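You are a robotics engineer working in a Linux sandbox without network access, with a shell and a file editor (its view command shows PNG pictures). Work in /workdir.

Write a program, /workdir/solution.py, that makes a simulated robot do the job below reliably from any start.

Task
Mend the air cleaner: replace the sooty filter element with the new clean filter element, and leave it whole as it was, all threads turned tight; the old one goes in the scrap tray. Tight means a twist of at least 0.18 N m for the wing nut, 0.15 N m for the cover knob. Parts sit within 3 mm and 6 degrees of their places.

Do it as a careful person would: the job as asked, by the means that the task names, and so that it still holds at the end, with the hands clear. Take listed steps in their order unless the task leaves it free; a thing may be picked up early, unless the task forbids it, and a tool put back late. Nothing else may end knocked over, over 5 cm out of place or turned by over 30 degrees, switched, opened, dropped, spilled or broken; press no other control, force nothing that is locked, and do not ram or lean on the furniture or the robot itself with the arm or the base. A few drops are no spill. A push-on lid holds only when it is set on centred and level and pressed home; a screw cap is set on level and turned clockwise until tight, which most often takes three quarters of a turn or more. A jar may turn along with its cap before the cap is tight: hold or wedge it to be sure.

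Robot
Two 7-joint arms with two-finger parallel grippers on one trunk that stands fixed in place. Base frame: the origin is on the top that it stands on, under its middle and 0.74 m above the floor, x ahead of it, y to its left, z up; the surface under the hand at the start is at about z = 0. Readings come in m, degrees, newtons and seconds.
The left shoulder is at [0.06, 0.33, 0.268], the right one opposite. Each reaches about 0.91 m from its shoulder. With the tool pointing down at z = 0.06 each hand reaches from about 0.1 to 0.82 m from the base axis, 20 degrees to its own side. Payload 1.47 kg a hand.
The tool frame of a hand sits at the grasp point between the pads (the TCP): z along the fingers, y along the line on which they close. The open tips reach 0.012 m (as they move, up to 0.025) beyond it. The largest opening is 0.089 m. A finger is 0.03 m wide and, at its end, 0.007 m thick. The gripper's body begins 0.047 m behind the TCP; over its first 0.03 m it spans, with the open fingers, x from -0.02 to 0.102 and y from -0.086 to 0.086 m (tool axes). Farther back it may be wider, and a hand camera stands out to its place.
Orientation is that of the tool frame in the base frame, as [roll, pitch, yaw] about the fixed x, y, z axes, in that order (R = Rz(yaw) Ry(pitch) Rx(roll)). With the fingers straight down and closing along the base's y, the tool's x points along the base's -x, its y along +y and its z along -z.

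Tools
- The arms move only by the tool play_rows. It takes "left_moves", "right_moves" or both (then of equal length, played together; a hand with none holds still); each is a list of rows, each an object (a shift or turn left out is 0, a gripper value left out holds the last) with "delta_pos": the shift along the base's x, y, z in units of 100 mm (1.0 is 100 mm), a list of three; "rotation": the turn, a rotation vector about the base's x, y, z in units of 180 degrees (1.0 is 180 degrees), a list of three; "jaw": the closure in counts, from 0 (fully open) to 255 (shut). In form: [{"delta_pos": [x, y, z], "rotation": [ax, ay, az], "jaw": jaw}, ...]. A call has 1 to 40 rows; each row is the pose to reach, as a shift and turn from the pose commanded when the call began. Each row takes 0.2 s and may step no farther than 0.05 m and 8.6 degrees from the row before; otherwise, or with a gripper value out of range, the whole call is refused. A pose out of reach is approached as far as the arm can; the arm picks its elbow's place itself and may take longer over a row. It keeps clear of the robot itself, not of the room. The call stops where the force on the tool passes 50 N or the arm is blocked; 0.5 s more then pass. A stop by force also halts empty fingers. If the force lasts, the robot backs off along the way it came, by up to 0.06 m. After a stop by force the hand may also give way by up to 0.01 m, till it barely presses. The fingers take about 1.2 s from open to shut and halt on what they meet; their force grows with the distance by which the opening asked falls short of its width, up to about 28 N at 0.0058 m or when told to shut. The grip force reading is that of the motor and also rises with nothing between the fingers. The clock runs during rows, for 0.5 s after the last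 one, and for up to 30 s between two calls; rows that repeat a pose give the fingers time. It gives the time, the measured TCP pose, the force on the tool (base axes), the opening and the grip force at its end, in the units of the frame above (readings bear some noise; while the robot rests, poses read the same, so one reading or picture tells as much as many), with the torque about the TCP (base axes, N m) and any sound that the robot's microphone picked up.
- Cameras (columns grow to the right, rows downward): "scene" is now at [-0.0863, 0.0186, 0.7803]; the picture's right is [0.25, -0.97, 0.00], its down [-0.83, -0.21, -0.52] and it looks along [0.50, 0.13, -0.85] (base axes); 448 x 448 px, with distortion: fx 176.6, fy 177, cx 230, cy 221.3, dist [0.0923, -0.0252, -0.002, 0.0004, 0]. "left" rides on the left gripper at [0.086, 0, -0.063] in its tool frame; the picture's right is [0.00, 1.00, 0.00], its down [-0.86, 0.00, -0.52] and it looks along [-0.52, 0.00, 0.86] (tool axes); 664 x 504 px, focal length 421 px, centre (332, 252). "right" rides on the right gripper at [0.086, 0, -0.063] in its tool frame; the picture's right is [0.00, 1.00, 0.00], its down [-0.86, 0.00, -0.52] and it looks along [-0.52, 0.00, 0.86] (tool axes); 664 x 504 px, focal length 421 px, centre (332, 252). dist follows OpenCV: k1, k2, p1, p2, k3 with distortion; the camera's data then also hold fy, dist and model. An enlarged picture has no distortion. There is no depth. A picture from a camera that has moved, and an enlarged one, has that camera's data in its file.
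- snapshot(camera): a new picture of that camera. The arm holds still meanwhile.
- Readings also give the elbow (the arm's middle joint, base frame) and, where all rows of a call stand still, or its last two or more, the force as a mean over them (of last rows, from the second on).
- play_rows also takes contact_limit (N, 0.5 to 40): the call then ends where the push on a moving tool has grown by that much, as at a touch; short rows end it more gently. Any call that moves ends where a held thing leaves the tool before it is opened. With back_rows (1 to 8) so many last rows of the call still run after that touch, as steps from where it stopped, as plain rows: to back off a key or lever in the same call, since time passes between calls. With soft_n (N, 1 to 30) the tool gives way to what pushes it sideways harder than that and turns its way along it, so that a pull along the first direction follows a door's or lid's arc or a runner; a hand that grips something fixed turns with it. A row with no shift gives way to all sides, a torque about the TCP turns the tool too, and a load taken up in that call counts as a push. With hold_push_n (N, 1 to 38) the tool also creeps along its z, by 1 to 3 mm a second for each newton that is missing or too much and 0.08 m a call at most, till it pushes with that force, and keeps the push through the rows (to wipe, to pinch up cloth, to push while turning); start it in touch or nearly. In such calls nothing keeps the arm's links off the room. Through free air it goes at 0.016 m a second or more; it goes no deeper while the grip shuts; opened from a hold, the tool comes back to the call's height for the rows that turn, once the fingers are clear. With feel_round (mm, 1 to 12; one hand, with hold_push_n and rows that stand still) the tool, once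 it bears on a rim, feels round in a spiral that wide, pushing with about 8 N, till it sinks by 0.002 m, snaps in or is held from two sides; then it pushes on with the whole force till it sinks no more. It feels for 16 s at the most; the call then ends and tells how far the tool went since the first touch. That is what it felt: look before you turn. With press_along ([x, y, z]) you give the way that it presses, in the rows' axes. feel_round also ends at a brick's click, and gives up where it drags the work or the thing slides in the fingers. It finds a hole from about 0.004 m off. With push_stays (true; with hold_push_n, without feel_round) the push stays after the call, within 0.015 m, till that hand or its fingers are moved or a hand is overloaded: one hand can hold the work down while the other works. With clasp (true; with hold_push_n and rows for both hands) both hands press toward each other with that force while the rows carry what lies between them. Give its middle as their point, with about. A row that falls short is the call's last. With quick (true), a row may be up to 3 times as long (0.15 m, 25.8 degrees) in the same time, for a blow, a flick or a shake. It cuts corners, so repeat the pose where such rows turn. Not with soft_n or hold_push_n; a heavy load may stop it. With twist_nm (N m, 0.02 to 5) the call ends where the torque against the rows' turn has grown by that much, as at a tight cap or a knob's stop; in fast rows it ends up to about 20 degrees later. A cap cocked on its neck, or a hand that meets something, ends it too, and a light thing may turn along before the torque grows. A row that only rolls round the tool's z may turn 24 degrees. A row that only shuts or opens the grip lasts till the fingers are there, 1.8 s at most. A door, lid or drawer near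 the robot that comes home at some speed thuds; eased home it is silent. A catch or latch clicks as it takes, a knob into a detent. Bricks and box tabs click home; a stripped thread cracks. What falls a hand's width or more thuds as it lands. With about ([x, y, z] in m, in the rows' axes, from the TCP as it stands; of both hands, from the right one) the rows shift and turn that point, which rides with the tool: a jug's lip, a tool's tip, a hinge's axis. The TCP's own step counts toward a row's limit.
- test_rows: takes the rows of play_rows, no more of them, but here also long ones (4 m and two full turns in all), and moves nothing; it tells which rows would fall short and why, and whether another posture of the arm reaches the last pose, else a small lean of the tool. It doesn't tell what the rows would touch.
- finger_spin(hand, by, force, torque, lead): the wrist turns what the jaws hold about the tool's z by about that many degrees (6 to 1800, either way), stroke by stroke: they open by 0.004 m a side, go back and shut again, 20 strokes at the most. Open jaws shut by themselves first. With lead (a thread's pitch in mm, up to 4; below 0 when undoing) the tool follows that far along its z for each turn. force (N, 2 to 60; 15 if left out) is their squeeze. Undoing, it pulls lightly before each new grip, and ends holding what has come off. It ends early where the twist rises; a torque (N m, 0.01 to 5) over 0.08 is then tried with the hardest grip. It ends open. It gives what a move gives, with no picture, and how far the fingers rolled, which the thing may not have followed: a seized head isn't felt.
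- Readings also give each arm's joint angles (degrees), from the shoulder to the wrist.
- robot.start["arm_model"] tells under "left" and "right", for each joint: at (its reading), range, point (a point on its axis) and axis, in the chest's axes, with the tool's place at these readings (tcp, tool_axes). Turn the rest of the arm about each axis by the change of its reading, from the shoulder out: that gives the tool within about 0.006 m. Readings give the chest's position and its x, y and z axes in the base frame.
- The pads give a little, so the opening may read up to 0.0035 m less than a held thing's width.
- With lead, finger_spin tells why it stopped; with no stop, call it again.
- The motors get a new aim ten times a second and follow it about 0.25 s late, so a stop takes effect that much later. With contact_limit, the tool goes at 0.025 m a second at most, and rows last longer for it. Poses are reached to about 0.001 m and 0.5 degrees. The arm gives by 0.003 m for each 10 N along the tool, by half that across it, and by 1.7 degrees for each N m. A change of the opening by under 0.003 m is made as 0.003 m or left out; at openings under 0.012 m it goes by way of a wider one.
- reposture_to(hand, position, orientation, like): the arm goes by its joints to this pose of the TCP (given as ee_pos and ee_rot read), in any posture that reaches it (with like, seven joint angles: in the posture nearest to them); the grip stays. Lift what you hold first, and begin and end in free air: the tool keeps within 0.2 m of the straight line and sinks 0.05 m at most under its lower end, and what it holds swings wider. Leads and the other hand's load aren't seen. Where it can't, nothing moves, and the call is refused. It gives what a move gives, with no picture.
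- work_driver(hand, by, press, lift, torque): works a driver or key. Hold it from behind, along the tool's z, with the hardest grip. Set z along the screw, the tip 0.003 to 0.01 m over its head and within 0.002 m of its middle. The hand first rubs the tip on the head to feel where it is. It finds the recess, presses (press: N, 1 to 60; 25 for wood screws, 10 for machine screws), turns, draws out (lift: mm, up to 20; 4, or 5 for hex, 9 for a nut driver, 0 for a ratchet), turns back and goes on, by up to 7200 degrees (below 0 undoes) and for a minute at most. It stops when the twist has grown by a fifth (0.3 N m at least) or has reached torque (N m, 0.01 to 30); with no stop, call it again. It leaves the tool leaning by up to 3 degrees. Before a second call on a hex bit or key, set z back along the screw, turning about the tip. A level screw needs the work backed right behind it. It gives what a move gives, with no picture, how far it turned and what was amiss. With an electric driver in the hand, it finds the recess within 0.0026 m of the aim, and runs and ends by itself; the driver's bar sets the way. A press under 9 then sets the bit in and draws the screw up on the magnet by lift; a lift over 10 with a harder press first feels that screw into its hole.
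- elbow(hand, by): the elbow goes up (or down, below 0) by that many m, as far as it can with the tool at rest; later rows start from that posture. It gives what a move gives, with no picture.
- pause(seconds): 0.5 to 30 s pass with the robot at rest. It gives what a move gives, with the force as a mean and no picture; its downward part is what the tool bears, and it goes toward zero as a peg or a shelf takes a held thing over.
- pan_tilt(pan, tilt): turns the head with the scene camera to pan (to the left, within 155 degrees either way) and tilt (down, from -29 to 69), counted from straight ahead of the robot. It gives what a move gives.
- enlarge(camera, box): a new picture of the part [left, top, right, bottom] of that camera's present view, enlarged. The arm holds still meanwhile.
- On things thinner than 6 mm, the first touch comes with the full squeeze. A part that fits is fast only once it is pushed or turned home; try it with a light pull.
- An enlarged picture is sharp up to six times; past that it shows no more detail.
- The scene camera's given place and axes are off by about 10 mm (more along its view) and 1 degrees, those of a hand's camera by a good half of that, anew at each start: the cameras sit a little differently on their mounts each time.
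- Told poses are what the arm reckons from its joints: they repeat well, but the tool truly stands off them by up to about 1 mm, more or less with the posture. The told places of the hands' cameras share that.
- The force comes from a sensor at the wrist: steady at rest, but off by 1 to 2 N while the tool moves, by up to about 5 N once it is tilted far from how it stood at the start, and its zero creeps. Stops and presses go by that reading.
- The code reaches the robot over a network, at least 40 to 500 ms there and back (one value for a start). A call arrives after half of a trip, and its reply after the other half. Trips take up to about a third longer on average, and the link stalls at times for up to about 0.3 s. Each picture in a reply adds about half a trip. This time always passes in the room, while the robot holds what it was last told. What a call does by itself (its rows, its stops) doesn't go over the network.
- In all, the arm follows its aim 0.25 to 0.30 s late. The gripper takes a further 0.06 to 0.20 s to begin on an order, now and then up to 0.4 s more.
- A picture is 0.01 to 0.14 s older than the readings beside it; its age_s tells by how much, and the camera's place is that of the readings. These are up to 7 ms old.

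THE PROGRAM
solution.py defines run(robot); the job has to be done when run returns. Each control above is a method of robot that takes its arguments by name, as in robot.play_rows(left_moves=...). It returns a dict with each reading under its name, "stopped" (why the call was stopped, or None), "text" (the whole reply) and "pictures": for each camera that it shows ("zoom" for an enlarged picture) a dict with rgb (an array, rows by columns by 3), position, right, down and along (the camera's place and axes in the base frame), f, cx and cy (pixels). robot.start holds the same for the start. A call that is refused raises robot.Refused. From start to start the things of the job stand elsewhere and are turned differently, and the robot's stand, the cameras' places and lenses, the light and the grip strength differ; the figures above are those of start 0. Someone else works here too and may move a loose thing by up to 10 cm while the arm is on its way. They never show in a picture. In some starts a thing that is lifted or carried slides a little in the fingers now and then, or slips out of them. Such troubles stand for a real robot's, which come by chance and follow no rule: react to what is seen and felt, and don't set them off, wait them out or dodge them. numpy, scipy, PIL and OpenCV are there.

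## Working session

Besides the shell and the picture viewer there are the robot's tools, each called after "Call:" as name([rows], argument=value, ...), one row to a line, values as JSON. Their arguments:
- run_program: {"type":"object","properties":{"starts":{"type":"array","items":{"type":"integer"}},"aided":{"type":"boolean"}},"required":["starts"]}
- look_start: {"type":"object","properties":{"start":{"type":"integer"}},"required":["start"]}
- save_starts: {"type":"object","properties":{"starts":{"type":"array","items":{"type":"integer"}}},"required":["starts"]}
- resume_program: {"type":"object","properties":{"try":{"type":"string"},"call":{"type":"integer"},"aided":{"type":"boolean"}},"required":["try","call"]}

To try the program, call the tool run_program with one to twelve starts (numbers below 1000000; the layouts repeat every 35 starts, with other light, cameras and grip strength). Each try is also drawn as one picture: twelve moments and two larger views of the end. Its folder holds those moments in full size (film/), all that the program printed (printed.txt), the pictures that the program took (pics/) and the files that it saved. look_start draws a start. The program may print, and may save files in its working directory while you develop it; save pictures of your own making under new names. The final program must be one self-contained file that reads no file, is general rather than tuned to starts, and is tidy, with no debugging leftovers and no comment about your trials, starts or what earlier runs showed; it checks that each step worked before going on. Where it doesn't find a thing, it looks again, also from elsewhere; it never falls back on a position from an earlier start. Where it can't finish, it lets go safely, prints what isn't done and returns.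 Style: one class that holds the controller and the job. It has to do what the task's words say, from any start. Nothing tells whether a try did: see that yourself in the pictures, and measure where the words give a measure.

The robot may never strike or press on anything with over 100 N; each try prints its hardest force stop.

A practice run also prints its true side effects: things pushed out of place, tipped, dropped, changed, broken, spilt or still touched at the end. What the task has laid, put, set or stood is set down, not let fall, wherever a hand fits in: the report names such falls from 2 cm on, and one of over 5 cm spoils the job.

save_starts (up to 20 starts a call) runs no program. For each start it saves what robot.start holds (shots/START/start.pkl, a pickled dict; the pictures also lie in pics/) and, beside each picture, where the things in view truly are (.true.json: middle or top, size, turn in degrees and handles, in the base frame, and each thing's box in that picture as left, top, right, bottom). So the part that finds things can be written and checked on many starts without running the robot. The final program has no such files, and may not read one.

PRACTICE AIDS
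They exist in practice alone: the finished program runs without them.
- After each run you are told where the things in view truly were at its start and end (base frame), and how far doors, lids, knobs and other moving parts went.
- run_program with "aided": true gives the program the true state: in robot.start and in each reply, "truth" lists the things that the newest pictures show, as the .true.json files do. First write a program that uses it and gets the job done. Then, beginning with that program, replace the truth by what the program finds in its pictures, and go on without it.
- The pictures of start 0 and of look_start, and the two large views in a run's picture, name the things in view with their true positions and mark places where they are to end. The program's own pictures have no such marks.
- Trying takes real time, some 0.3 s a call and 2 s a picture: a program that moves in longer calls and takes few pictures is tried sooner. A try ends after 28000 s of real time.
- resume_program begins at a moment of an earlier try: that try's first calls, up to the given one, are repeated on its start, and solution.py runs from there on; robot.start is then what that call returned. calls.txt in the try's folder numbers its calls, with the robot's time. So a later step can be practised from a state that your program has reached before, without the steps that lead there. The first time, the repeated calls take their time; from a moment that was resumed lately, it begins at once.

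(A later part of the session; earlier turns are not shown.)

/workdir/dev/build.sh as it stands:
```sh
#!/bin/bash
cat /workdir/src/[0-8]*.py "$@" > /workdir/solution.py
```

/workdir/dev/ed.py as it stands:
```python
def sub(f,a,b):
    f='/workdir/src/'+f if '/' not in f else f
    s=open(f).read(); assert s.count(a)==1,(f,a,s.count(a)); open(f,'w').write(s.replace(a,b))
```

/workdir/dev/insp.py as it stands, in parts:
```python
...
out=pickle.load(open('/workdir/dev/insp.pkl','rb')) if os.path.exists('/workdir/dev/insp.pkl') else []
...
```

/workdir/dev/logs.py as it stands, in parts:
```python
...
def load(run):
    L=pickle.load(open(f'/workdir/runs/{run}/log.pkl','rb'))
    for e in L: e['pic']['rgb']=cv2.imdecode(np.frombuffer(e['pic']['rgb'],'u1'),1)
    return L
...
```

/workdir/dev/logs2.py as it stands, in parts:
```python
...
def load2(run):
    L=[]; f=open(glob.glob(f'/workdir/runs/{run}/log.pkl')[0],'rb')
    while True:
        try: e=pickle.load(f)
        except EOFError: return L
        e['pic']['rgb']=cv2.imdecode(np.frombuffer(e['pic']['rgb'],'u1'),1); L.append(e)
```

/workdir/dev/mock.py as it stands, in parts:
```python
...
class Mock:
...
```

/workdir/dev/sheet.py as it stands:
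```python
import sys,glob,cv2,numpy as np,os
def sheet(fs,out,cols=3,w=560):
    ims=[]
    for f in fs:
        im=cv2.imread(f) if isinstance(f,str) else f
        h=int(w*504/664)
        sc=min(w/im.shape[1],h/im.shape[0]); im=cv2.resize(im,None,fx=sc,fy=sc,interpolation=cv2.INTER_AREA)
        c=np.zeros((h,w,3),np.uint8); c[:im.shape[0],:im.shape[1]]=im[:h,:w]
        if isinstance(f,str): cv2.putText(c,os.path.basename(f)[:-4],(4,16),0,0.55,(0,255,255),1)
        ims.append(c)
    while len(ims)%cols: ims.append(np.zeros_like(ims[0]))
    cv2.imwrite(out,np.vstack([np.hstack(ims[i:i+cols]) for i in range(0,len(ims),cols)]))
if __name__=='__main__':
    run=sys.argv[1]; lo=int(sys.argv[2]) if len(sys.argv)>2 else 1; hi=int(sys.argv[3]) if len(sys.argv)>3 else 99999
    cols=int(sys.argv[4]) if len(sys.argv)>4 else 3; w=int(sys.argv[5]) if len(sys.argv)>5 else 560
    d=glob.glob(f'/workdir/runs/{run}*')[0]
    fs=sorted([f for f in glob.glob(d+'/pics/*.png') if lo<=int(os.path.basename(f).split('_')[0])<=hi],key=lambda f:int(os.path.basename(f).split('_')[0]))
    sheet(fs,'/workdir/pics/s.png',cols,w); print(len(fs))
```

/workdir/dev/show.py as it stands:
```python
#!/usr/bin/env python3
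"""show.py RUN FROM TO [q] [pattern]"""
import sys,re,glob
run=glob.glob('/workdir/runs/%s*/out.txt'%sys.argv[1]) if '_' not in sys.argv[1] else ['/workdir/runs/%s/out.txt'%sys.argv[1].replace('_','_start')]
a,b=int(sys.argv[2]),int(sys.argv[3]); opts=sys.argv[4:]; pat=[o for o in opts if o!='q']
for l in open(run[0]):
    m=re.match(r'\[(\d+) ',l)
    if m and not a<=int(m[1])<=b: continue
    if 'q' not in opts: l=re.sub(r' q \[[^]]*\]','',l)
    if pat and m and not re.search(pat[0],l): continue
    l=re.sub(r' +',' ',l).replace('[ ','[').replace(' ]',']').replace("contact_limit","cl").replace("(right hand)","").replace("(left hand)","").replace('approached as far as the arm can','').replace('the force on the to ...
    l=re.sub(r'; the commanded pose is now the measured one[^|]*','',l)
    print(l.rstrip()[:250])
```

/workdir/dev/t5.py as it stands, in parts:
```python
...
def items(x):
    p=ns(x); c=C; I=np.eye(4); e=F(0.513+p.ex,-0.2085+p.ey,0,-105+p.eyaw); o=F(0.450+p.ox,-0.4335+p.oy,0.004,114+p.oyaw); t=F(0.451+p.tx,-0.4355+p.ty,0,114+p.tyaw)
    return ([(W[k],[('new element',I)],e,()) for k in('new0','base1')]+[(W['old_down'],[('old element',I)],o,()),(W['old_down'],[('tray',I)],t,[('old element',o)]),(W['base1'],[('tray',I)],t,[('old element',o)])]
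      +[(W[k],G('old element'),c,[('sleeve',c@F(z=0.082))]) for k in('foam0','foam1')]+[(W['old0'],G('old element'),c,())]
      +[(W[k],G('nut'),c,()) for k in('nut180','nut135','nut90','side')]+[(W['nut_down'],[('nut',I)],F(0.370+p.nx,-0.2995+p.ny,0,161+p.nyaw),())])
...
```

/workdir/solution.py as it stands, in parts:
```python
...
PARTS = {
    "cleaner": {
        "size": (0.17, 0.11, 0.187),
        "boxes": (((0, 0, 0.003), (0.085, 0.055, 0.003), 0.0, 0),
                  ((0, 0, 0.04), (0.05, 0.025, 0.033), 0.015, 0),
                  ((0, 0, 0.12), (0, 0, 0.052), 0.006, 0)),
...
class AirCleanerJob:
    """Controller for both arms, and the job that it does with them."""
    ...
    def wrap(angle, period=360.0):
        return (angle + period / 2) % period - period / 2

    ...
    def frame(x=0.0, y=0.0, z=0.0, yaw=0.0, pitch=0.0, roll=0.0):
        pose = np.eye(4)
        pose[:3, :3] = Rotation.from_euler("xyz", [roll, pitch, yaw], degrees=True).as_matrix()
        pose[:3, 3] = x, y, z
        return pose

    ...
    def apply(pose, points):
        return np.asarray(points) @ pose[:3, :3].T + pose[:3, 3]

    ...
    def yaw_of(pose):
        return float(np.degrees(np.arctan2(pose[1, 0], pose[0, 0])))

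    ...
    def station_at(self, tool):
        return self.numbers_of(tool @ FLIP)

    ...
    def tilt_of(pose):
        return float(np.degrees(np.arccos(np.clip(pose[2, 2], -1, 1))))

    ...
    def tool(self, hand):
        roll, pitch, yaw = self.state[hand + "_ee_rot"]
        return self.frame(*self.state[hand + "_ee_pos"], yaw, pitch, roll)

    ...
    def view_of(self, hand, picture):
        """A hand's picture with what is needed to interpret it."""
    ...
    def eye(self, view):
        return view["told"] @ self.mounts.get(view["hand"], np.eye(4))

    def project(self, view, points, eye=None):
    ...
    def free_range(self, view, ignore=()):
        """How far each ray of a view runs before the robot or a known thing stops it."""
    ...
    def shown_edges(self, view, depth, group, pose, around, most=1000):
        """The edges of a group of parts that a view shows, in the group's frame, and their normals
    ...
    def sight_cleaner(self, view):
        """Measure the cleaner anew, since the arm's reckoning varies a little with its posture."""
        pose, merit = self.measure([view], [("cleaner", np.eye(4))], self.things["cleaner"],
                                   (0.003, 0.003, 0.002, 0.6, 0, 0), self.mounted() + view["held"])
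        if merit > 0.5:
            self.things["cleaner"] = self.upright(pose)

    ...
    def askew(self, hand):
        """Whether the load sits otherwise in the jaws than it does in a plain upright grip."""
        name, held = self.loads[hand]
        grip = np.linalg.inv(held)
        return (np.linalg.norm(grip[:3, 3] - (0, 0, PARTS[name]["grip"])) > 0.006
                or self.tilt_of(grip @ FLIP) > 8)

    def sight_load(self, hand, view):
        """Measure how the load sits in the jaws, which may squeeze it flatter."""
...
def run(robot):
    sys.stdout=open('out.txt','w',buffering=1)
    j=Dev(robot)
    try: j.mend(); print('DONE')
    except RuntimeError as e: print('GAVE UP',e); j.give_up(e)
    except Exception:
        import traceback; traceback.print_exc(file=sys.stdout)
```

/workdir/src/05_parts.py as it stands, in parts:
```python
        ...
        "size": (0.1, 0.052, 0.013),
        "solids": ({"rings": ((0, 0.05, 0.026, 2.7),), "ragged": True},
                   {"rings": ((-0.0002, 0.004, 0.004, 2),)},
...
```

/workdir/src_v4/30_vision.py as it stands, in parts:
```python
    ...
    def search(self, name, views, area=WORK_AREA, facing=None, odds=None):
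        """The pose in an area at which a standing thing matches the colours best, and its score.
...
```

```bash
cd /workdir; cat > dev/fits.py <<'EOF'
import sys,re,pickle,glob,numpy as np
np.set_printoptions(precision=1,suppress=True,linewidth=200)
for d in sorted(glob.glob('/workdir/runs/%s_start*'%sys.argv[1])):
    L=[]
    with open(d+'/log.pkl','rb') as f:
        while True:
            try: e=pickle.load(f); e.pop('pic'); L.append(e)
            except EOFError: break
    cov={}; c0=None; last=None
    for e in L:
        for t in e['truth'] or []:
            if t['name']=='filter cover' and 'centre' in t:
                last=np.array(t['centre'][:2]); c0=last if c0 is None else c0
        cov[e['n']]=last
    c0=np.round(c0/0.005)*0.005
    lines=open(d+'/out.txt').read().split('\n')
    for i,l in enumerate(lines):
        m=re.search(r'FIT (\w+ ?\w*) (True|False)',l)
        if not m or not re.search(sys.argv[2],m[1]): continue
        j=max(k for k in range(i) if ' approach ' in lines[k]); seg=lines[j:i]
        def err(x): return np.array(re.search(r'err \[([^]]*)\]',x)[1].split(),float)
        cut=next((k for k,x in enumerate(seg) if ' play ' in x),len(seg))
        pm=[x for x in seg[:cut] if 'measure '+m[1] in x and 'err' in x]; cm=[x for x in seg[:cut] if 'measure cleaner' in x]
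        if not pm or not cm: print(d[-3:],m[1],m[2],'--'); continue
        n=int(cm[0][1:].split()[0]); pm=max(pm,key=lambda x:re.search(r'merit (\S+)',x)[1]); pe=err(pm); ce=err(cm[0])[:2]+(cov[n]-c0)*1000
        pl=[x for x in seg[cut:] if ' play ' in x][:4]
        P=[np.array(re.search(r'\[([-\d. ]+)\] w',x)[1].split(),float) for x in pl]
        st=[k for k,x in enumerate(pl) if 'contact_limit' in x][-1]
        print(d[-3:],pl[0].split('play ')[1][0],m[1],m[2].ljust(5),'part',pe[:2],'cl',ce,'miss',ce-pe[:2],'drift',(P[st][:2]-P[0][:2])*1000,'z %.4f yaw %.0f'%(P[st][2],P[st][3]),re.search(r'F (\[[^]]*\])',pl[st])[1],re.search(r'merit (\S+)',pm)[1],re.search(r'q \[([^]]*)\]',pl[st])[1].split()[3],pm.split(']')[-1].strip()[:7])
EOF
python3 dev/fits.py 035 plate;python3 dev/fits.py 033 plate; python3 dev/fits.py 034 plate
```

```text
106 l plate False part [ 0.7 -2.3] cl [-1.6 -1.8] miss [-2.3  0.5] drift [ 0.6 -0.8] z 0.1641 yaw -47 [ 3.9 -2.2 -0.9] 0.59 170 45.2s
106 l plate True  part [-1.7 -2.3] cl [-1.7 -1.8] miss [-0.   0.5] drift [ 0.2 -0.3] z 0.1567 yaw -45 [ 0.1 -0.2  0. ] 0.88 171 7.6s
110 l plate True  part [-0.7 -1.6] cl [ 0.5 -1. ] miss [1.2 0.6] drift [ 0.3 -0.3] z 0.1563 yaw -135 [-0.2  0.1  0.9] 0.86 169 5.9s
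115 r plate True  part [-0.6  1. ] cl [0.3 0.3] miss [ 0.9 -0.7] drift [0.4 0.4] z 0.1573 yaw -180 [-0.7 -0.7  0.1] 0.77 168 tilt 1 
118 l plate True  part [-0.3 -1.4] cl [-0.2 -0.5] miss [0.1 0.9] drift [-0.1 -0.6] z 0.1563 yaw -45 [ 0.3 -0.9 -0.1] 0.82 168 2.3s
119 r plate True  part [0.7 0.6] cl [-0.2 -0.4] miss [-0.9 -1. ] drift [-0.2  0.5] z 0.1563 yaw 45 [-1.   0.8  0.7] 0.83 135 4.4s
120 r plate False part [-3.1 -1. ] cl [-0.2  0.1] miss [2.9 1.1] drift [-0.1  0.1] z 0.1777 yaw -133 [ 0.4 -0.2  0.8] 0.61 172 3.1s
120 r plate False part [-3.4 -1. ] cl [-0.6 -0.1] miss [2.8 0.9] drift [-0.8 -0.1] z 0.2007 yaw -133 [-0.4 -0.3 -0.2] 0.56 169 3.8s
120 r plate False part [-3.  -0.8] cl [-0.5 -0.1] miss [2.5 0.7] drift [0.1 0.4] z 0.2047 yaw -133 [ 0.2 -0.3  0.6] 0.63 166 14.7s
120 r plate False part [-2.8 -2. ] cl [-0.5 -0.2] miss [2.3 1.8] drift [0.3 0. ] z 0.2011 yaw -133 [ 0.2 -0.2  0.1] 0.57 167 tilt 1 
120 l plate False part [-1.9 -0.9] cl [-0.4  0. ] miss [1.5 0.9] drift [ 0.6 -0.2] z 0.1769 yaw -137 [ 0.3 -1.5  0.5] 0.60 108 15.2s
120 l plate True  part [-2.3 -0.4] cl [-0.4  0.1] miss [1.9 0.5] drift [-1.   0.6] z 0.1571 yaw -137 [-0.2 -2.1  0.2] 0.60 110 2.6s
123 r plate False part [-0.3 -1.1] cl [ 1.1 -0.7] miss [1.4 0.4] drift [-0.3  0.5] z 0.1754 yaw -135 [-0.8  0.  -0.6] 0.82 169 4.0s
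123 r plate False part [-0.  -1.6] cl [ 1.2 -0.6] miss [1.2 1. ] drift [-0.6  0.8] z 0.1748 yaw -135 [-1.4  0.3 -0.7] 0.79 171 tilt 5 
123 r plate False part [-1.9 -2.1] cl [ 1.1 -0.6] miss [3.  1.5] drift [-1.  -0.1] z 0.1851 yaw -133 [-1.3 -0.3 -0.3] 0.55 168 14.4s
123 r plate False part [-0.6 -1.8] cl [ 0.9 -0.8] miss [1.5 1. ] drift [-1.1  0.3] z 0.1755 yaw -136 [-1.8 -0.4 -0.9] 0.80 169 3.2s
123 l plate True  part [1.3 0.1] cl [ 1.2 -0.4] miss [-0.1 -0.5] drift [0.1 0.3] z 0.1569 yaw -135 [-0.5 -0.1  0.8] 0.88 117 5.5s
126 r plate True  part [0.1 2.9] cl [1.3 1.8] miss [ 1.2 -1.1] drift [-0.2  0.2] z 0.1564 yaw 134 [0.  0.5 0.5] 0.89 174 10.2s
128 r plate True  part [0.  0.5] cl [-0.2  0. ] miss [-0.2 -0.5] drift [-0.4  0.5] z 0.1572 yaw 136 [-1.2  1.   0. ] 0.85 176 3.2s
130 r plate False part [-2.6 -0.8] cl [-0.4  0.2] miss [2.2 1. ] drift [-0.9  0.5] z 0.2007 yaw -138 [-0.9 -0.7 -0.4] 0.59 169 3.1s
130 r plate False part [-2.6 -1.2] cl [-0.5  0.1] miss [2.1 1.3] drift [-0.5  0. ] z 0.2008 yaw -139 [-0.5 -0.6  0.1] 0.56 169 12.9s
130 r plate False part [-1.1 -0.2] cl [-0.4  0.1] miss [0.7 0.3] drift [-0.6  0.2] z 0.1725 yaw -136 [-0.4 -0.4 -0.3] 0.84 172 7.2s
130 r plate False part [-1.2  0.1] cl [-0.4  0.3] miss [0.8 0.2] drift [-0.3  0.1] z 0.1729 yaw -136 [-0.6 -0.1 -0.2] 0.82 172 tilt 2 
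130 l plate False part [-2.6 -0.8] cl [-0.6  0.9] miss [2.  1.7] drift [-0.4 -0.4] z 0.1754 yaw -133 [-0.8 -3.3 -1. ] 0.62 108 13.5s
130 l plate False part [-2.8 -0.7] cl [-0.4  0.9] miss [2.4 1.6] drift [-0.6 -0.1] z 0.1764 yaw -133 [-0.9 -0.9  0.4] 0.60 108 3.9s
130 l plate True  part [-0.8 -0.3] cl [-0.6  0.8] miss [0.2 1.1] drift [0.2 0. ] z 0.1560 yaw -132 [ 0.1 -0.9  0.4] 0.78 117 4.0s
139 l plate True  part [ 0.8 -0.5] cl [1.  0.4] miss [0.2 0.9] drift [-0.3  0. ] z 0.1575 yaw -136 [0.1 0.2 0.8] 0.84 124 7.1s
rt0 r plate True  part [-0.2 -0.1] cl [0.2 0.5] miss [0.4 0.6] drift [-0.2 -0.1] z 0.1569 yaw 180 [-0.4  0.5  0.4] 0.84 154 1.6s
t11 l plate True  part [-0.2 -1. ] cl [-0.4 -0.3] miss [-0.2  0.7] drift [-0.5 -0.5] z 0.1566 yaw -90 [-0.2  0.1  1.1] 0.82 160 2.4s
t15 r plate False part [2.8 1.4] cl [ 0.5 -0.4] miss [-2.3 -1.8] drift [ 0.5 -0.1] z 0.2005 yaw 40 [0.1 0.  0. ] 0.59 166 3.2s
rt4 r plate True  part [-0.7  0.8] cl [-0.6  0.2] miss [ 0.1 -0.6] drift [-0.6 -0.2] z 0.1565 yaw 90 [ 0.4 -0.9 -1.1] 0.86 167 3.5s
rt6 l plate True  part [ 0.  -1.3] cl [ 0.3 -0.6] miss [0.3 0.7] drift [-0.2 -0.7] z 0.1561 yaw -90 [-0.5 -0.1  0.4] 0.83 176 4.0s
rt1 l plate True  part [ 0.6 -0.9] cl [ 0.5 -0.3] miss [-0.1  0.6] drift [ 0.9 -0.4] z 0.1561 yaw -45 [-0.1 -0.3  0.3] 0.89 172 3.6s
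t12 r plate True  part [-0.5 -0.2] cl [ 0.2 -0.2] miss [0.7 0. ] drift [-0.2 -0.4] z 0.1562 yaw -180 [0.4 0.3 0.7] 0.71 168 2.5s
t18 r plate True  part [ 0.4 -1. ] cl [-0.2 -0.2] miss [-0.6  0.8] drift [0.4 0.4] z 0.1566 yaw -44 [ 0.1 -0.4  0.6] 0.85 175 3.9s
rt2 r plate True  part [-0.2 -0.6] cl [-0.2 -0.3] miss [0.  0.3] drift [0.3 0.8] z 0.1572 yaw -135 [ 0.3 -0.9  0.1] 0.85 153 1.9s
t22 r plate True  part [-0.7  0.6] cl [-0.4  0.4] miss [ 0.3 -0.2] drift [ 0.1 -0.2] z 0.1565 yaw -180 [-0.5  0.4  1. ] 0.84 84 6.4s
t25 r plate True  part [-1.1  0.7] cl [-1.   0.3] miss [ 0.1 -0.4] drift [0.2 0.8] z 0.1562 yaw 90 [-1.   1.  -0.8] 0.86 176 1.9s
t33 r plate True  part [ 1.5 -0.5] cl [ 1.5 -0.1] miss [-0.   0.4] drift [-0.1  0.5] z 0.1565 yaw 44 [0.7 1.1 0.8] 0.82 109 8.0s
rt8 l plate True  part [1.1 0.6] cl [0.2 0. ] miss [-0.9 -0.6] drift [-0.1 -0.6] z 0.1569 yaw -0 [-0.2 -0.3  0. ] 0.82 175 5.6s
rt9 l plate True  part [-0.2 -1.3] cl [-0.4 -0.7] miss [-0.2  0.6] drift [ 0.2 -0.8] z 0.1563 yaw -90 [ 0.3 -0.5  0.4] 0.86 168 2.2s
```

```bash
cd /workdir; cat dev/views.py dev/logs2.py; cat dev/mkres.py; python3 dev/show.py 035_130 536 590 "look|measure|FIT" | cut -c1-170
```

```text
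"""views.py RUN look... : sheet of logged looks"""
import sys; sys.path.insert(0,'/workdir/dev')
from logs2 import load2
from sheet import sheet
import cv2
ims=[]; cache={}
for a in sys.argv[1:]:
    if '_' in a: L=cache.setdefault(a,load2(a.replace('_','_start'))); continue
    e=L[int(a)]; im=e['pic']['rgb'][...,::-1].copy(); cv2.putText(im,'%s call %d'%(a,e['n']),(5,22),0,0.7,(0,255,255),2); ims.append(im)
sheet(ims,'/workdir/pics/s.png',min(3,len(ims)),600)
import pickle,numpy as np,cv2,glob
def load2(run):
    L=[]; f=open(glob.glob(f'/workdir/runs/{run}/log.pkl')[0],'rb')
    while True:
        try: e=pickle.load(f)
        except EOFError: return L
        e['pic']['rgb']=cv2.imdecode(np.frombuffer(e['pic']['rgb'],'u1'),1); L.append(e)
"""mkres.py RUN LOOK -> dev/d_mem.py, prints the call to resume from"""
import sys,pickle,base64,zlib,re,glob; sys.path[:0]=['/workdir','/workdir/dev']
from logs2 import load2
run,n=sys.argv[1],int(sys.argv[2]); L=load2(run); e=L[n]; s=int(run.split('start')[1])
try: base=pickle.load(open(f'/workdir/runs/{run}/base.pkl','rb'))
except FileNotFoundError:
    st=pickle.load(open(f'/workdir/shots/{s}/start.pkl','rb')); base={k:st[k] for k in('arm_model','chest axes','chest position')}
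blob=base64.b64encode(zlib.compress(pickle.dumps(dict(mem=e['mem'],base=base,n=e['n']-1)))).decode()
open('/workdir/dev/d_mem.py','w').write('''
import base64,zlib
RES=pickle.loads(zlib.decompress(base64.b64decode(%r)))
def resumed(robot):
    sys.stdout=open('out.txt','w',buffering=1)
    robot.start.update(RES['base']); j=Dev(robot); j.__dict__.update(RES['mem']); j.ncall=RES['n']; j.aim={h:j.tool(h) for h in SIDE}; return j
'''%blob)
print('resume',run,'at call',e['n']-1,'hand',e['hand'],'loads',{h:l and l[0] for h,l in e['mem']['loads'].items()},'stack',list(e['mem']['stack']),'things',list(e['mem']['things']))
[540 1109 2037] look 57 right [0.0507 -0.1689 0.2428 -135.2 0. 0.2]
[540 1109 2040] measure plate shift [0.7 -1.1 0.3 2.9 -0.4 0.] merit 0.59 err [-2.6 -0.8 0.6 -2.3] 3.1s
[540 1109 2055] measure plate shift [0.7 -1. 0.1 3.3 -0. 0.] merit 0.57 err [-2.5 -0.8 0.4 -1.9] 14.2s
[540 1109 2055] measure cleaner shift [-1. 1.2 -0.3 -0.1 0. 0.] merit 0.86 err [-111.4 -228.8 -0. 44.6] 0.1s
[544 1129 2080] FIT plate False
[548 1131 2085] look 58 right [0.0506 -0.1706 0.2432 -138.4 0.5 -0.2]
[548 1131 2087] measure plate shift [-0.2 -0.1 0. 0.4 -0.4 -0.] merit 0.55 err [-2.7 -1.2 1. -2.1] 2.8s
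[548 1131 2100] measure plate shift [-0.2 -0. -0.1 0.5 -0.3 -0.] merit 0.56 err [-2.6 -1.2 0.9 -2.] 12.9s
[548 1131 2100] measure cleaner shift [-0. 0.1 -0.1 -0. 0. 0.] merit 0.86 err [-111.5 -228.9 -0. 44.6] 0.1s
[552 1152 2124] FIT plate False
[558 1180 2182] look 59 right [-0.0706 0.1993 0.2405 86.6 0.7 -0.1]
[558 1180 2188] measure plate shift [4.9 -1.2 5.3 -0.5 -9.2 0.] merit 0.20 err [3.3 11.4 8. -21.2] tilt 2 5.2s
[558 1180 2201] measure plate shift [-1.4 -0.3 -1.4 20.2 -1.1 -0.] merit 0.75 err [1.3 2.2 0.9 -0.8] tilt 2 13.6s
[567 1207 2239] look 60 right [-0.0715 0.201 0.1116 66.6 0. 0.]
[567 1207 2240] measure plate shift [-0.3 0.2 -0.6 -0.1 0. 0.] merit 0.90 err [2. 1.3 -0.4 -0.1] 0.8s
[572 1212 2245] look 61 right [-0.0702 0.2004 0.1118 89.7 -0.1 -0.]
[572 1212 2246] measure plate shift [-0.7 -0.2 -0.4 -0.1 0. 0.] merit 0.87 err [1.4 1.7 -0.2 -0.2] 0.6s
[584 1237 2282] look 62 right [0.0491 -0.1697 0.243 -135.6 -0.2 -0.1]
[584 1237 2289] measure plate shift [0.2 -0.4 -1. 0.8 1.2 0.] merit 0.84 err [-1.1 -0.2 -0.5 0.2] 7.2s
[584 1237 2290] measure cleaner shift [-0. -0.1 -0.2 0. 0. 0.] merit 0.88 err [-111.4 -228.9 -0. 44.6] 0.1s
[588 1247 2302] FIT plate False
DONE
```

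```bash
cd /workdir; cat > dev/t38.py <<'EOF'
import sys; sys.path[:0]=['/workdir','/workdir/dev']
import solution as S,mock,numpy as np,cv2
from logs2 import load2
from sheet import sheet
np.set_printoptions(precision=3,suppress=True,linewidth=200)
def job(run,e):
    s=int(run.split('start')[1])%35; j=S.AirCleanerJob(mock.Mock(s)); j.__dict__.update({k:(dict(v) if isinstance(v,dict) else v) for k,v in e['mem'].items()}); j.state.update(e['state']); return j
def overlay(j,view,name,pose,im,col,Z=3):
    pts,_=j.shown_edges(view,j.free_range(view,(name,)),[(name,np.eye(4))],pose,[])
    for p in j.project(view,j.apply(pose,pts)): cv2.circle(im,tuple(np.round((p+0.5)*Z).astype(int).tolist()),2,col,-1)
if __name__=='__main__':
    ims=[]
    for a in sys.argv[1:]:
        if '_' in a: run=a.replace('_','_start'); L=load2(run); continue
        e=L[int(a)]; j=job(run,e); h=e['hand']; v=j.view_of(h,e['pic']); name=j.loads[h][0]
        im=cv2.resize(e['pic']['rgb'][...,::-1],None,fx=3,fy=3,interpolation=cv2.INTER_CUBIC)
        j.sight_load(h,v); p=v['tool']@j.loads[h][1]; overlay(j,v,name,p,im,(0,0,255))
        ims.append(im[150:1350,300:1700])
    sheet(ims,'/workdir/pics/s.png',2,900)
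EOF
dev/build.sh; python3 dev/t38.py 035_130 57 62
```

```text
(no output)
```

View /workdir/pics/s.png

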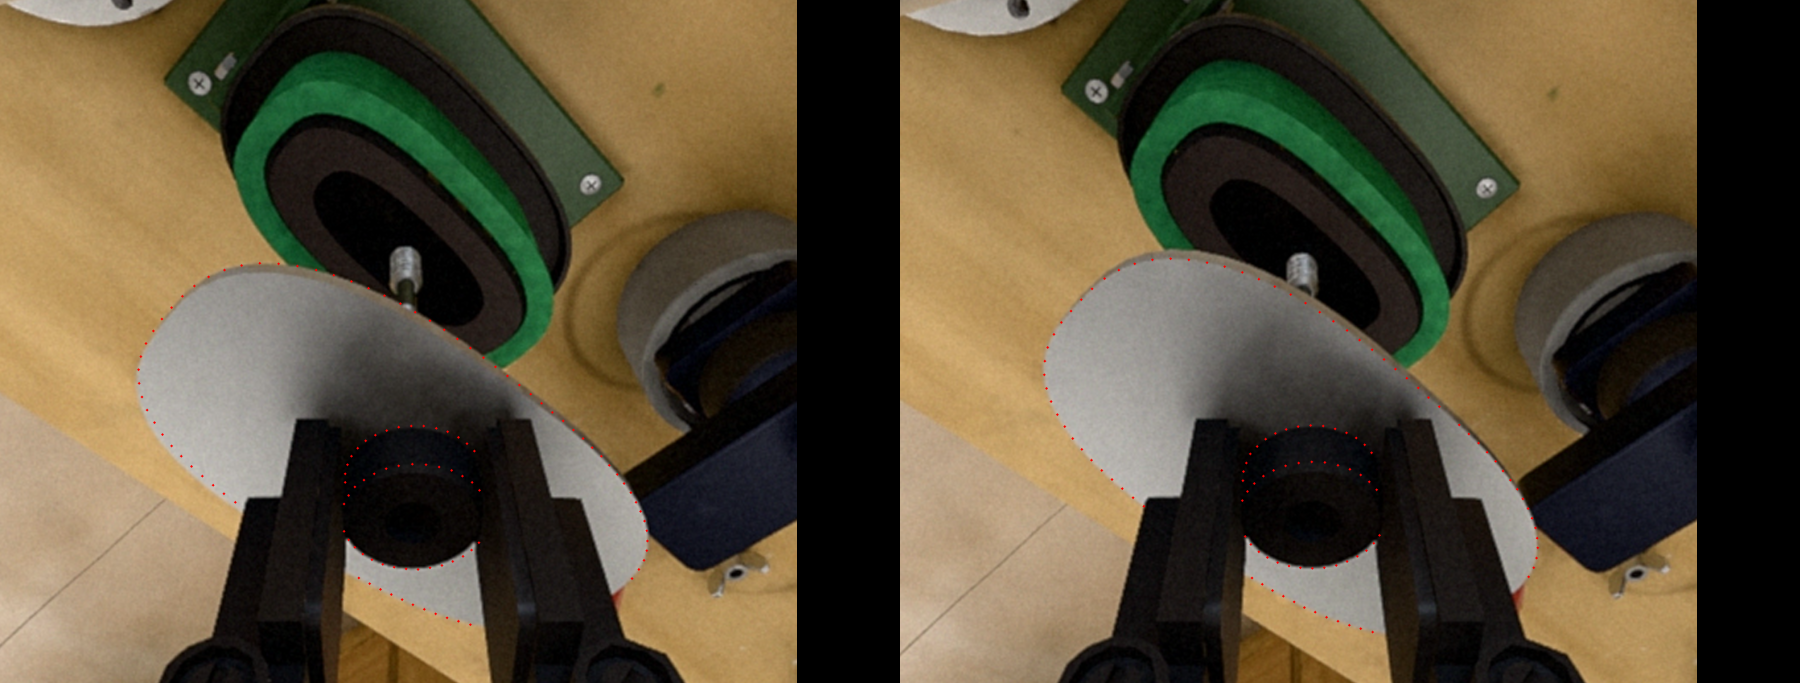

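```bash
cd /workdir; cat > dev/held.py <<'EOF'
import sys,pickle,glob,numpy as np
TRUE={'new element':'clean filter element','old element':'sooty filter element','sleeve':'foam sleeve','plate':'filter plate','nut':'wing nut','cover':'filter cover','knob':'cover knob'}
out=[]
for d in sorted(glob.glob('/workdir/runs/03[3-9]_start*')+glob.glob('/workdir/runs/04*_start*')):
    try: f=open(d+'/log.pkl','rb')
    except FileNotFoundError: continue
    c0=None; i=-1
    while True:
        try: e=pickle.load(f); i+=1
        except EOFError: break
        T={t['name']:t for t in e['truth'] or [] if 'centre' in t}
        if c0 is None and 'filter cover' in T: c0=np.round(np.array(T['filter cover']['centre'][:2])/0.005)*0.005
        ld=e['mem']['loads'][e['hand']]
        if ld and TRUE[ld[0]] in T:
            e['t']=T[TRUE[ld[0]]]; e['c0']=c0; e['run']=d.split('/')[-1]; e['i']=i; e['name']=ld[0]; e.pop('truth'); e['mem'].pop('bare'); e['mem'].pop('brink',0); out.append(e)
pickle.dump(out,open('/workdir/dev/held.pkl','wb')); print(len(out))
EOF
python3 dev/held.py
cat > dev/t39.py <<'EOF'
import sys,pickle,time; sys.path[:0]=['/workdir','/workdir/dev']
import solution as S,mock,numpy as np,cv2
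from t38 import job
np.set_printoptions(precision=1,suppress=True,linewidth=200)
H=pickle.load(open('/workdir/dev/held.pkl','rb'))
def ev(name,verbose=True,over=True,sel=None):
    R=[]
    for k,e in enumerate(H):
        if name not in e['name'] or sel and k not in sel: continue
        j=job(e['run'],e); h=e['hand']; near=np.linalg.norm(j.tool(h)[:2,3]-e['c0'])<0.02 and j.tool(h)[2,3]<0.31
        if over and not near or j.askew(h): continue
        pic=dict(e['pic']); pic['rgb']=cv2.imdecode(np.frombuffer(pic['rgb'],'u1'),1); v=j.view_of(h,pic); t0=time.time()
        ms=[]; m0=j.measure
        def meas(*a,**kw): r=m0(*a,**kw); ms.append(r[1]); return r
        j.measure=meas; j.sight_load(h,v); m=max(ms); dt=time.time()-t0
        p=v['tool']@j.loads[h][1]; t=e['t']; c=j.apply(p,(0,0,t['size'][2]/2)); err=(c-t['centre'])*1000
        if near: j.sight_cleaner(v); err[:2]-=(j.things['cleaner'][:2,3]-e['c0'])*1000
        err[:2]=err[:2]@j.frame(yaw=j.station_at(v['tool'])[3])[:2,:2]
        dy=j.wrap(j.yaw_of(p)-t['yaw'],S.PARTS[e['name']]['period']); R.append([*err,dy,m,dt])
        if verbose: print(k,e['run'],e['i'],'grip %4.0f'%j.wrap(j.yaw_of(p)-j.station_at(v['tool'])[3],180),err,'dyaw %.1f tilt %.0f/%s merit %.2f %.1fs'%(dy,j.tilt_of(p),t['tilt'],m,dt),flush=True)
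    R=np.array(R); print(name,len(R),'mean',R.mean(0).round(2).tolist(),'sd',R.std(0).round(2).tolist(),'max',np.abs(R).max(0).round(1).tolist())
if __name__=='__main__': ev(sys.argv[1])
EOF
cat > /tmp/v1.py <<'EOF'
import sys; sys.path[:0]=['/workdir','/workdir/dev']
import t39,solution as S
S.PARTS['plate']['solids'][0].pop('ragged')
t39.ev('plate')
EOF
(OMP_NUM_THREADS=1 python3 dev/t39.py plate > /tmp/a.txt &); OMP_NUM_THREADS=1 python3 /tmp/v1.py > /tmp/b.txt; sleep 45; paste <(cut -c1-100 /tmp/a.txt) <(cut -d' ' -f4- /tmp/b.txt | sed 's/grip *[-0-9]*//'); tail -qn1 /tmp/[ab].txt
```

```text
408
8 033_start0 36 grip   90 [ 0.5  0.6 -1. ] dyaw -0.5 tilt 1/0 merit 0.82 2.9s	 [ 0.3  0.6 -1. ] dyaw -0.5 tilt 1/0 merit 0.73 10.4s
22 033_start11 40 grip   -0 [ 0.7  0.2 -1.1] dyaw 0.1 tilt 0/0 merit 0.82 2.3s	 [ 0.6  0.2 -1.2] dyaw 0.1 tilt 0/0 merit 0.83 1.8s
35 033_start15 44 grip   54 [ 0.5  0.3 -1.3] dyaw -0.2 tilt 1/0 merit 0.83 12.4s	 [ 0.5  0.3 -1.3] dyaw -0.7 tilt 0/0 merit 0.83 2.1s
51 033_start4 56 grip    0 [ 0.6  0.1 -0.8] dyaw 0.5 tilt 0/0 merit 0.86 3.3s	 [ 0.5  0.1 -0.9] dyaw 0.5 tilt 0/0 merit 0.85 2.0s
64 033_start6 46 grip    0 [ 0.7 -0.3 -0.9] dyaw 0.1 tilt 1/0 merit 0.81 2.8s	 [ 0.6 -0.3 -1. ] dyaw 0.1 tilt 1/0 merit 0.83 1.8s
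77 034_start1 60 grip  -45 [ 0.5 -0.4 -0.8] dyaw -0.7 tilt 1/0 merit 0.89 2.4s	 [ 0.3 -0.4 -0.9] dyaw -0.9 tilt 1/0 merit 0.89 1.8s
95 034_start12 105 grip   90 [ 0.7 -0.   0.3] dyaw 0.2 tilt 0/0 merit 0.72 13.3s	 [ 0.6 -0.   0.2] dyaw 0.3 tilt 0/0 merit 0.61 9.9s
120 034_start18 58 grip  -46 [ 1.  -0.1 -0.2] dyaw -1.2 tilt 1/0 merit 0.84 3.1s	 [ 0.8 -0.1 -0.4] dyaw -1.3 tilt 1/0 merit 0.83 2.1s
132 034_start2 52 grip   46 [ 0.2  0.2 -1. ] dyaw 0.7 tilt 1/0 merit 0.85 3.4s	 [ 0.1  0.2 -1.2] dyaw 0.8 tilt 1/0 merit 0.89 2.5s
148 034_start22 54 grip   90 [ 0.3 -0.2 -1. ] dyaw -0.4 tilt 0/0 merit 0.84 3.4s	 [ 0.2 -0.2 -1.1] dyaw -0.5 tilt 0/0 merit 0.70 11.0s
162 034_start25 55 grip    0 [ 0.4  0.1 -1. ] dyaw 0.6 tilt 0/0 merit 0.85 2.7s	 [ 0.3  0.1 -1.1] dyaw 0.6 tilt 0/0 merit 0.86 1.7s
187 034_start33 49 grip   45 [-0.3 -0.2 -0.3] dyaw 0.3 tilt 0/0 merit 0.83 3.2s	 [-0.5 -0.2 -0.5] dyaw 0.4 tilt 1/0 merit 0.82 2.4s
204 034_start8 55 grip   90 [0.9 0.6 0.3] dyaw -0.5 tilt 1/0 merit 0.82 3.4s	 [0.8 0.6 0.2] dyaw -0.5 tilt 1/0 merit 0.75 12.1s
219 034_start9 53 grip   -0 [ 0.6  0.2 -0.9] dyaw -0.4 tilt 0/0 merit 0.86 2.9s	 [ 0.5  0.2 -1. ] dyaw -0.3 tilt 0/0 merit 0.85 1.8s
230 035_start106 39 grip  -44 [2.  1.3 0.1] dyaw 0.7 tilt 0/0 merit 0.59 30.1s	 [ 0.4  0.2 -1.4] dyaw -1.0 tilt 1/0 merit 0.90 3.8s
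231 035_start106 40 grip  -46 [ 0.4 -0.4 -1.2] dyaw -1.1 tilt 0/0 merit 0.88 5.0s	 [ 0.2 -0.4 -1.4] dyaw -1.3 tilt 0/0 merit 0.90 3.6s
244 035_start110 40 grip    0 [ 1.3 -0.5 -2.2] dyaw 0.6 tilt 1/0 merit 0.86 2.0s	 [ 1.2 -0.5 -2.3] dyaw 0.5 tilt 1/0 merit 0.86 1.4s
259 035_start115 37 grip  -90 [ 0.9 -0.7 -1.7] dyaw 0.2 tilt 0/1 merit 0.77 3.2s	 [ 0.8 -0.7 -1.8] dyaw 0.2 tilt 0/1 merit 0.67 12.0s
279 035_start118 60 grip  -46 [ 0.6 -0.7 -2. ] dyaw -0.8 tilt 1/0 merit 0.82 2.3s	 [ 0.4 -0.7 -2.2] dyaw -0.9 tilt 1/0 merit 0.83 1.7s
293 035_start119 41 grip    0 [ 1.3  0.  -2.2] dyaw 0.1 tilt 0/0 merit 0.83 2.0s	 [ 1.2  0.  -2.3] dyaw 0.1 tilt 0/0 merit 0.85 1.4s
308 035_start120 65 grip   43 [ 2.8 -1.2  0.8] dyaw -2.7 tilt 0/0 merit 0.62 21.6s	 [ 1.  -0.8 -0.5] dyaw -0.0 tilt 1/0 merit 0.81 2.3s
309 035_start120 66 grip   43 [ 2.7 -1.4  0.6] dyaw -2.4 tilt 0/0 merit 0.55 19.5s	 [ 0.8 -0.9 -0.8] dyaw 0.4 tilt 1/0 merit 0.77 2.6s
311 035_start120 70 grip   43 [ 2.3 -1.2  0.7] dyaw -2.9 tilt 0/0 merit 0.63 19.2s	 [ 0.4 -0.8 -0.7] dyaw 0.0 tilt 1/0 merit 0.80 2.8s
312 035_start120 71 grip   42 [ 2.9 -0.4  1. ] dyaw -2.3 tilt 2/1 merit 0.57 21.0s	 [ 0.8  0.  -0.5] dyaw 0.7 tilt 0/1 merit 0.77 2.7s
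	 [ 0.3  0.1 -1. ] dyaw -0.3 tilt 1/0 merit 0.86 2.4s
	 [ 0.5 -0.4 -1. ] dyaw 0.3 tilt 1/0 merit 0.87 2.5s
	 [ 1.2 -0.7 -1.9] dyaw 0.7 tilt 2/0 merit 0.84 2.4s
	 [ 1.4 -0.1 -1.7] dyaw 0.5 tilt 4/5 merit 0.81 2.5s
	 [ 1.5 -0.6 -1.3] dyaw 1.1 tilt 1/0 merit 0.81 2.8s
	 [ 1.6 -0.4 -1.3] dyaw 1.1 tilt 1/0 merit 0.85 2.4s
	 [-0.5 -0.3 -0.7] dyaw 0.5 tilt 1/0 merit 0.89 2.4s
	 [ 1.5  0.1 -1.8] dyaw -1.3 tilt 1/0 merit 0.87 2.3s
	 [-0.  -0.5 -1.6] dyaw -0.7 tilt 1/0 merit 0.84 2.3s
	 [ 0.7 -0.4 -0.1] dyaw 0.3 tilt 1/0 merit 0.78 2.4s
	 [ 0.8 -0.  -0.9] dyaw 0.5 tilt 1/0 merit 0.80 2.3s
	 [ 0.6 -0.2 -1.1] dyaw 0.2 tilt 1/0 merit 0.87 2.3s
	 [ 0.6 -0.3 -0.9] dyaw -0.1 tilt 0/2 merit 0.84 1.7s
	 [ 1.2  0.3 -1.2] dyaw 0.0 tilt 1/0 merit 0.89 2.1s
	 [ 1.3 -0.2 -1.2] dyaw 0.3 tilt 1/0 merit 0.87 2.7s
	 [ 0.8  0.7 -1.8] dyaw 0.5 tilt 1/0 merit 0.80 2.8s
	 [ 0.6  0.6 -2. ] dyaw 0.9 tilt 1/0 merit 0.78 2.5s
	[0.66, -0.15, -1.13, 0.04, 0.82, 3.38] sd [0.49, 0.4, 0.59, 0.65, 0.06, 2.93] max [1.6, 0.9, 2.3, 1.3, 0.9, 12.1]
312 035_start120 71 grip   42 [ 2.9 -0.4  1. ] dyaw -2.3 tilt 2/1 merit 0.57 21.0s
plate 41 mean [0.66, -0.15, -1.13, 0.04, 0.82, 3.38] sd [0.49, 0.4, 0.59, 0.65, 0.06, 2.93] max [1.6, 0.9, 2.3, 1.3, 0.9, 12.1]
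```

```bash
cd /workdir; python3 - <<'EOF'
import sys; sys.path.insert(0,'/workdir/dev')
from ed import sub
sub('05_parts.py','''({"rings": ((0, 0.05, 0.026, 2.7),), "ragged": True},''','''({"rings": ((0, 0.05, 0.026, 2.7),)},''')
EOF
dev/build.sh; (for n in nut knob element; do OMP_NUM_THREADS=1 python3 dev/t39.py $n > /tmp/$n.txt; done &) ; for n in cover sleeve; do OMP_NUM_THREADS=1 python3 dev/t39.py $n > /tmp/$n.txt; done; sleep 30; tail -qn1 /tmp/{nut,knob,element,cover,sleeve}.txt
```

```text
nut 30 mean [0.56, 0.14, -0.35, 0.1, 0.66, 7.72] sd [1.33, 0.32, 1.17, 1.07, 0.05, 2.06] max [4.8, 0.8, 4.9, 1.9, 0.7, 15.2]
knob 22 mean [-0.17, -0.07, -1.87, -0.11, 0.7, 0.67] sd [0.52, 0.34, 1.87, 0.75, 0.08, 0.13] max [1.4, 0.6, 6.6, 1.7, 0.8, 1.0]
element 26 mean [0.52, 0.09, -0.98, -0.11, 0.84, 3.53] sd [0.51, 0.41, 0.69, 0.43, 0.05, 0.79] max [1.7, 1.1, 2.1, 1.6, 0.9, 6.5]
cover 28 mean [0.99, -0.0, -0.21, -0.06, 0.78, 10.4] sd [0.5, 0.39, 0.67, 0.47, 0.03, 8.82] max [2.3, 0.8, 2.1, 1.2, 0.8, 38.3]
sleeve 39 mean [0.82, -0.04, -0.14, -0.13, 0.9, 3.13] sd [0.56, 0.37, 0.67, 0.46, 0.05, 0.63] max [1.9, 1.0, 1.7, 1.6, 0.9, 6.1]
```

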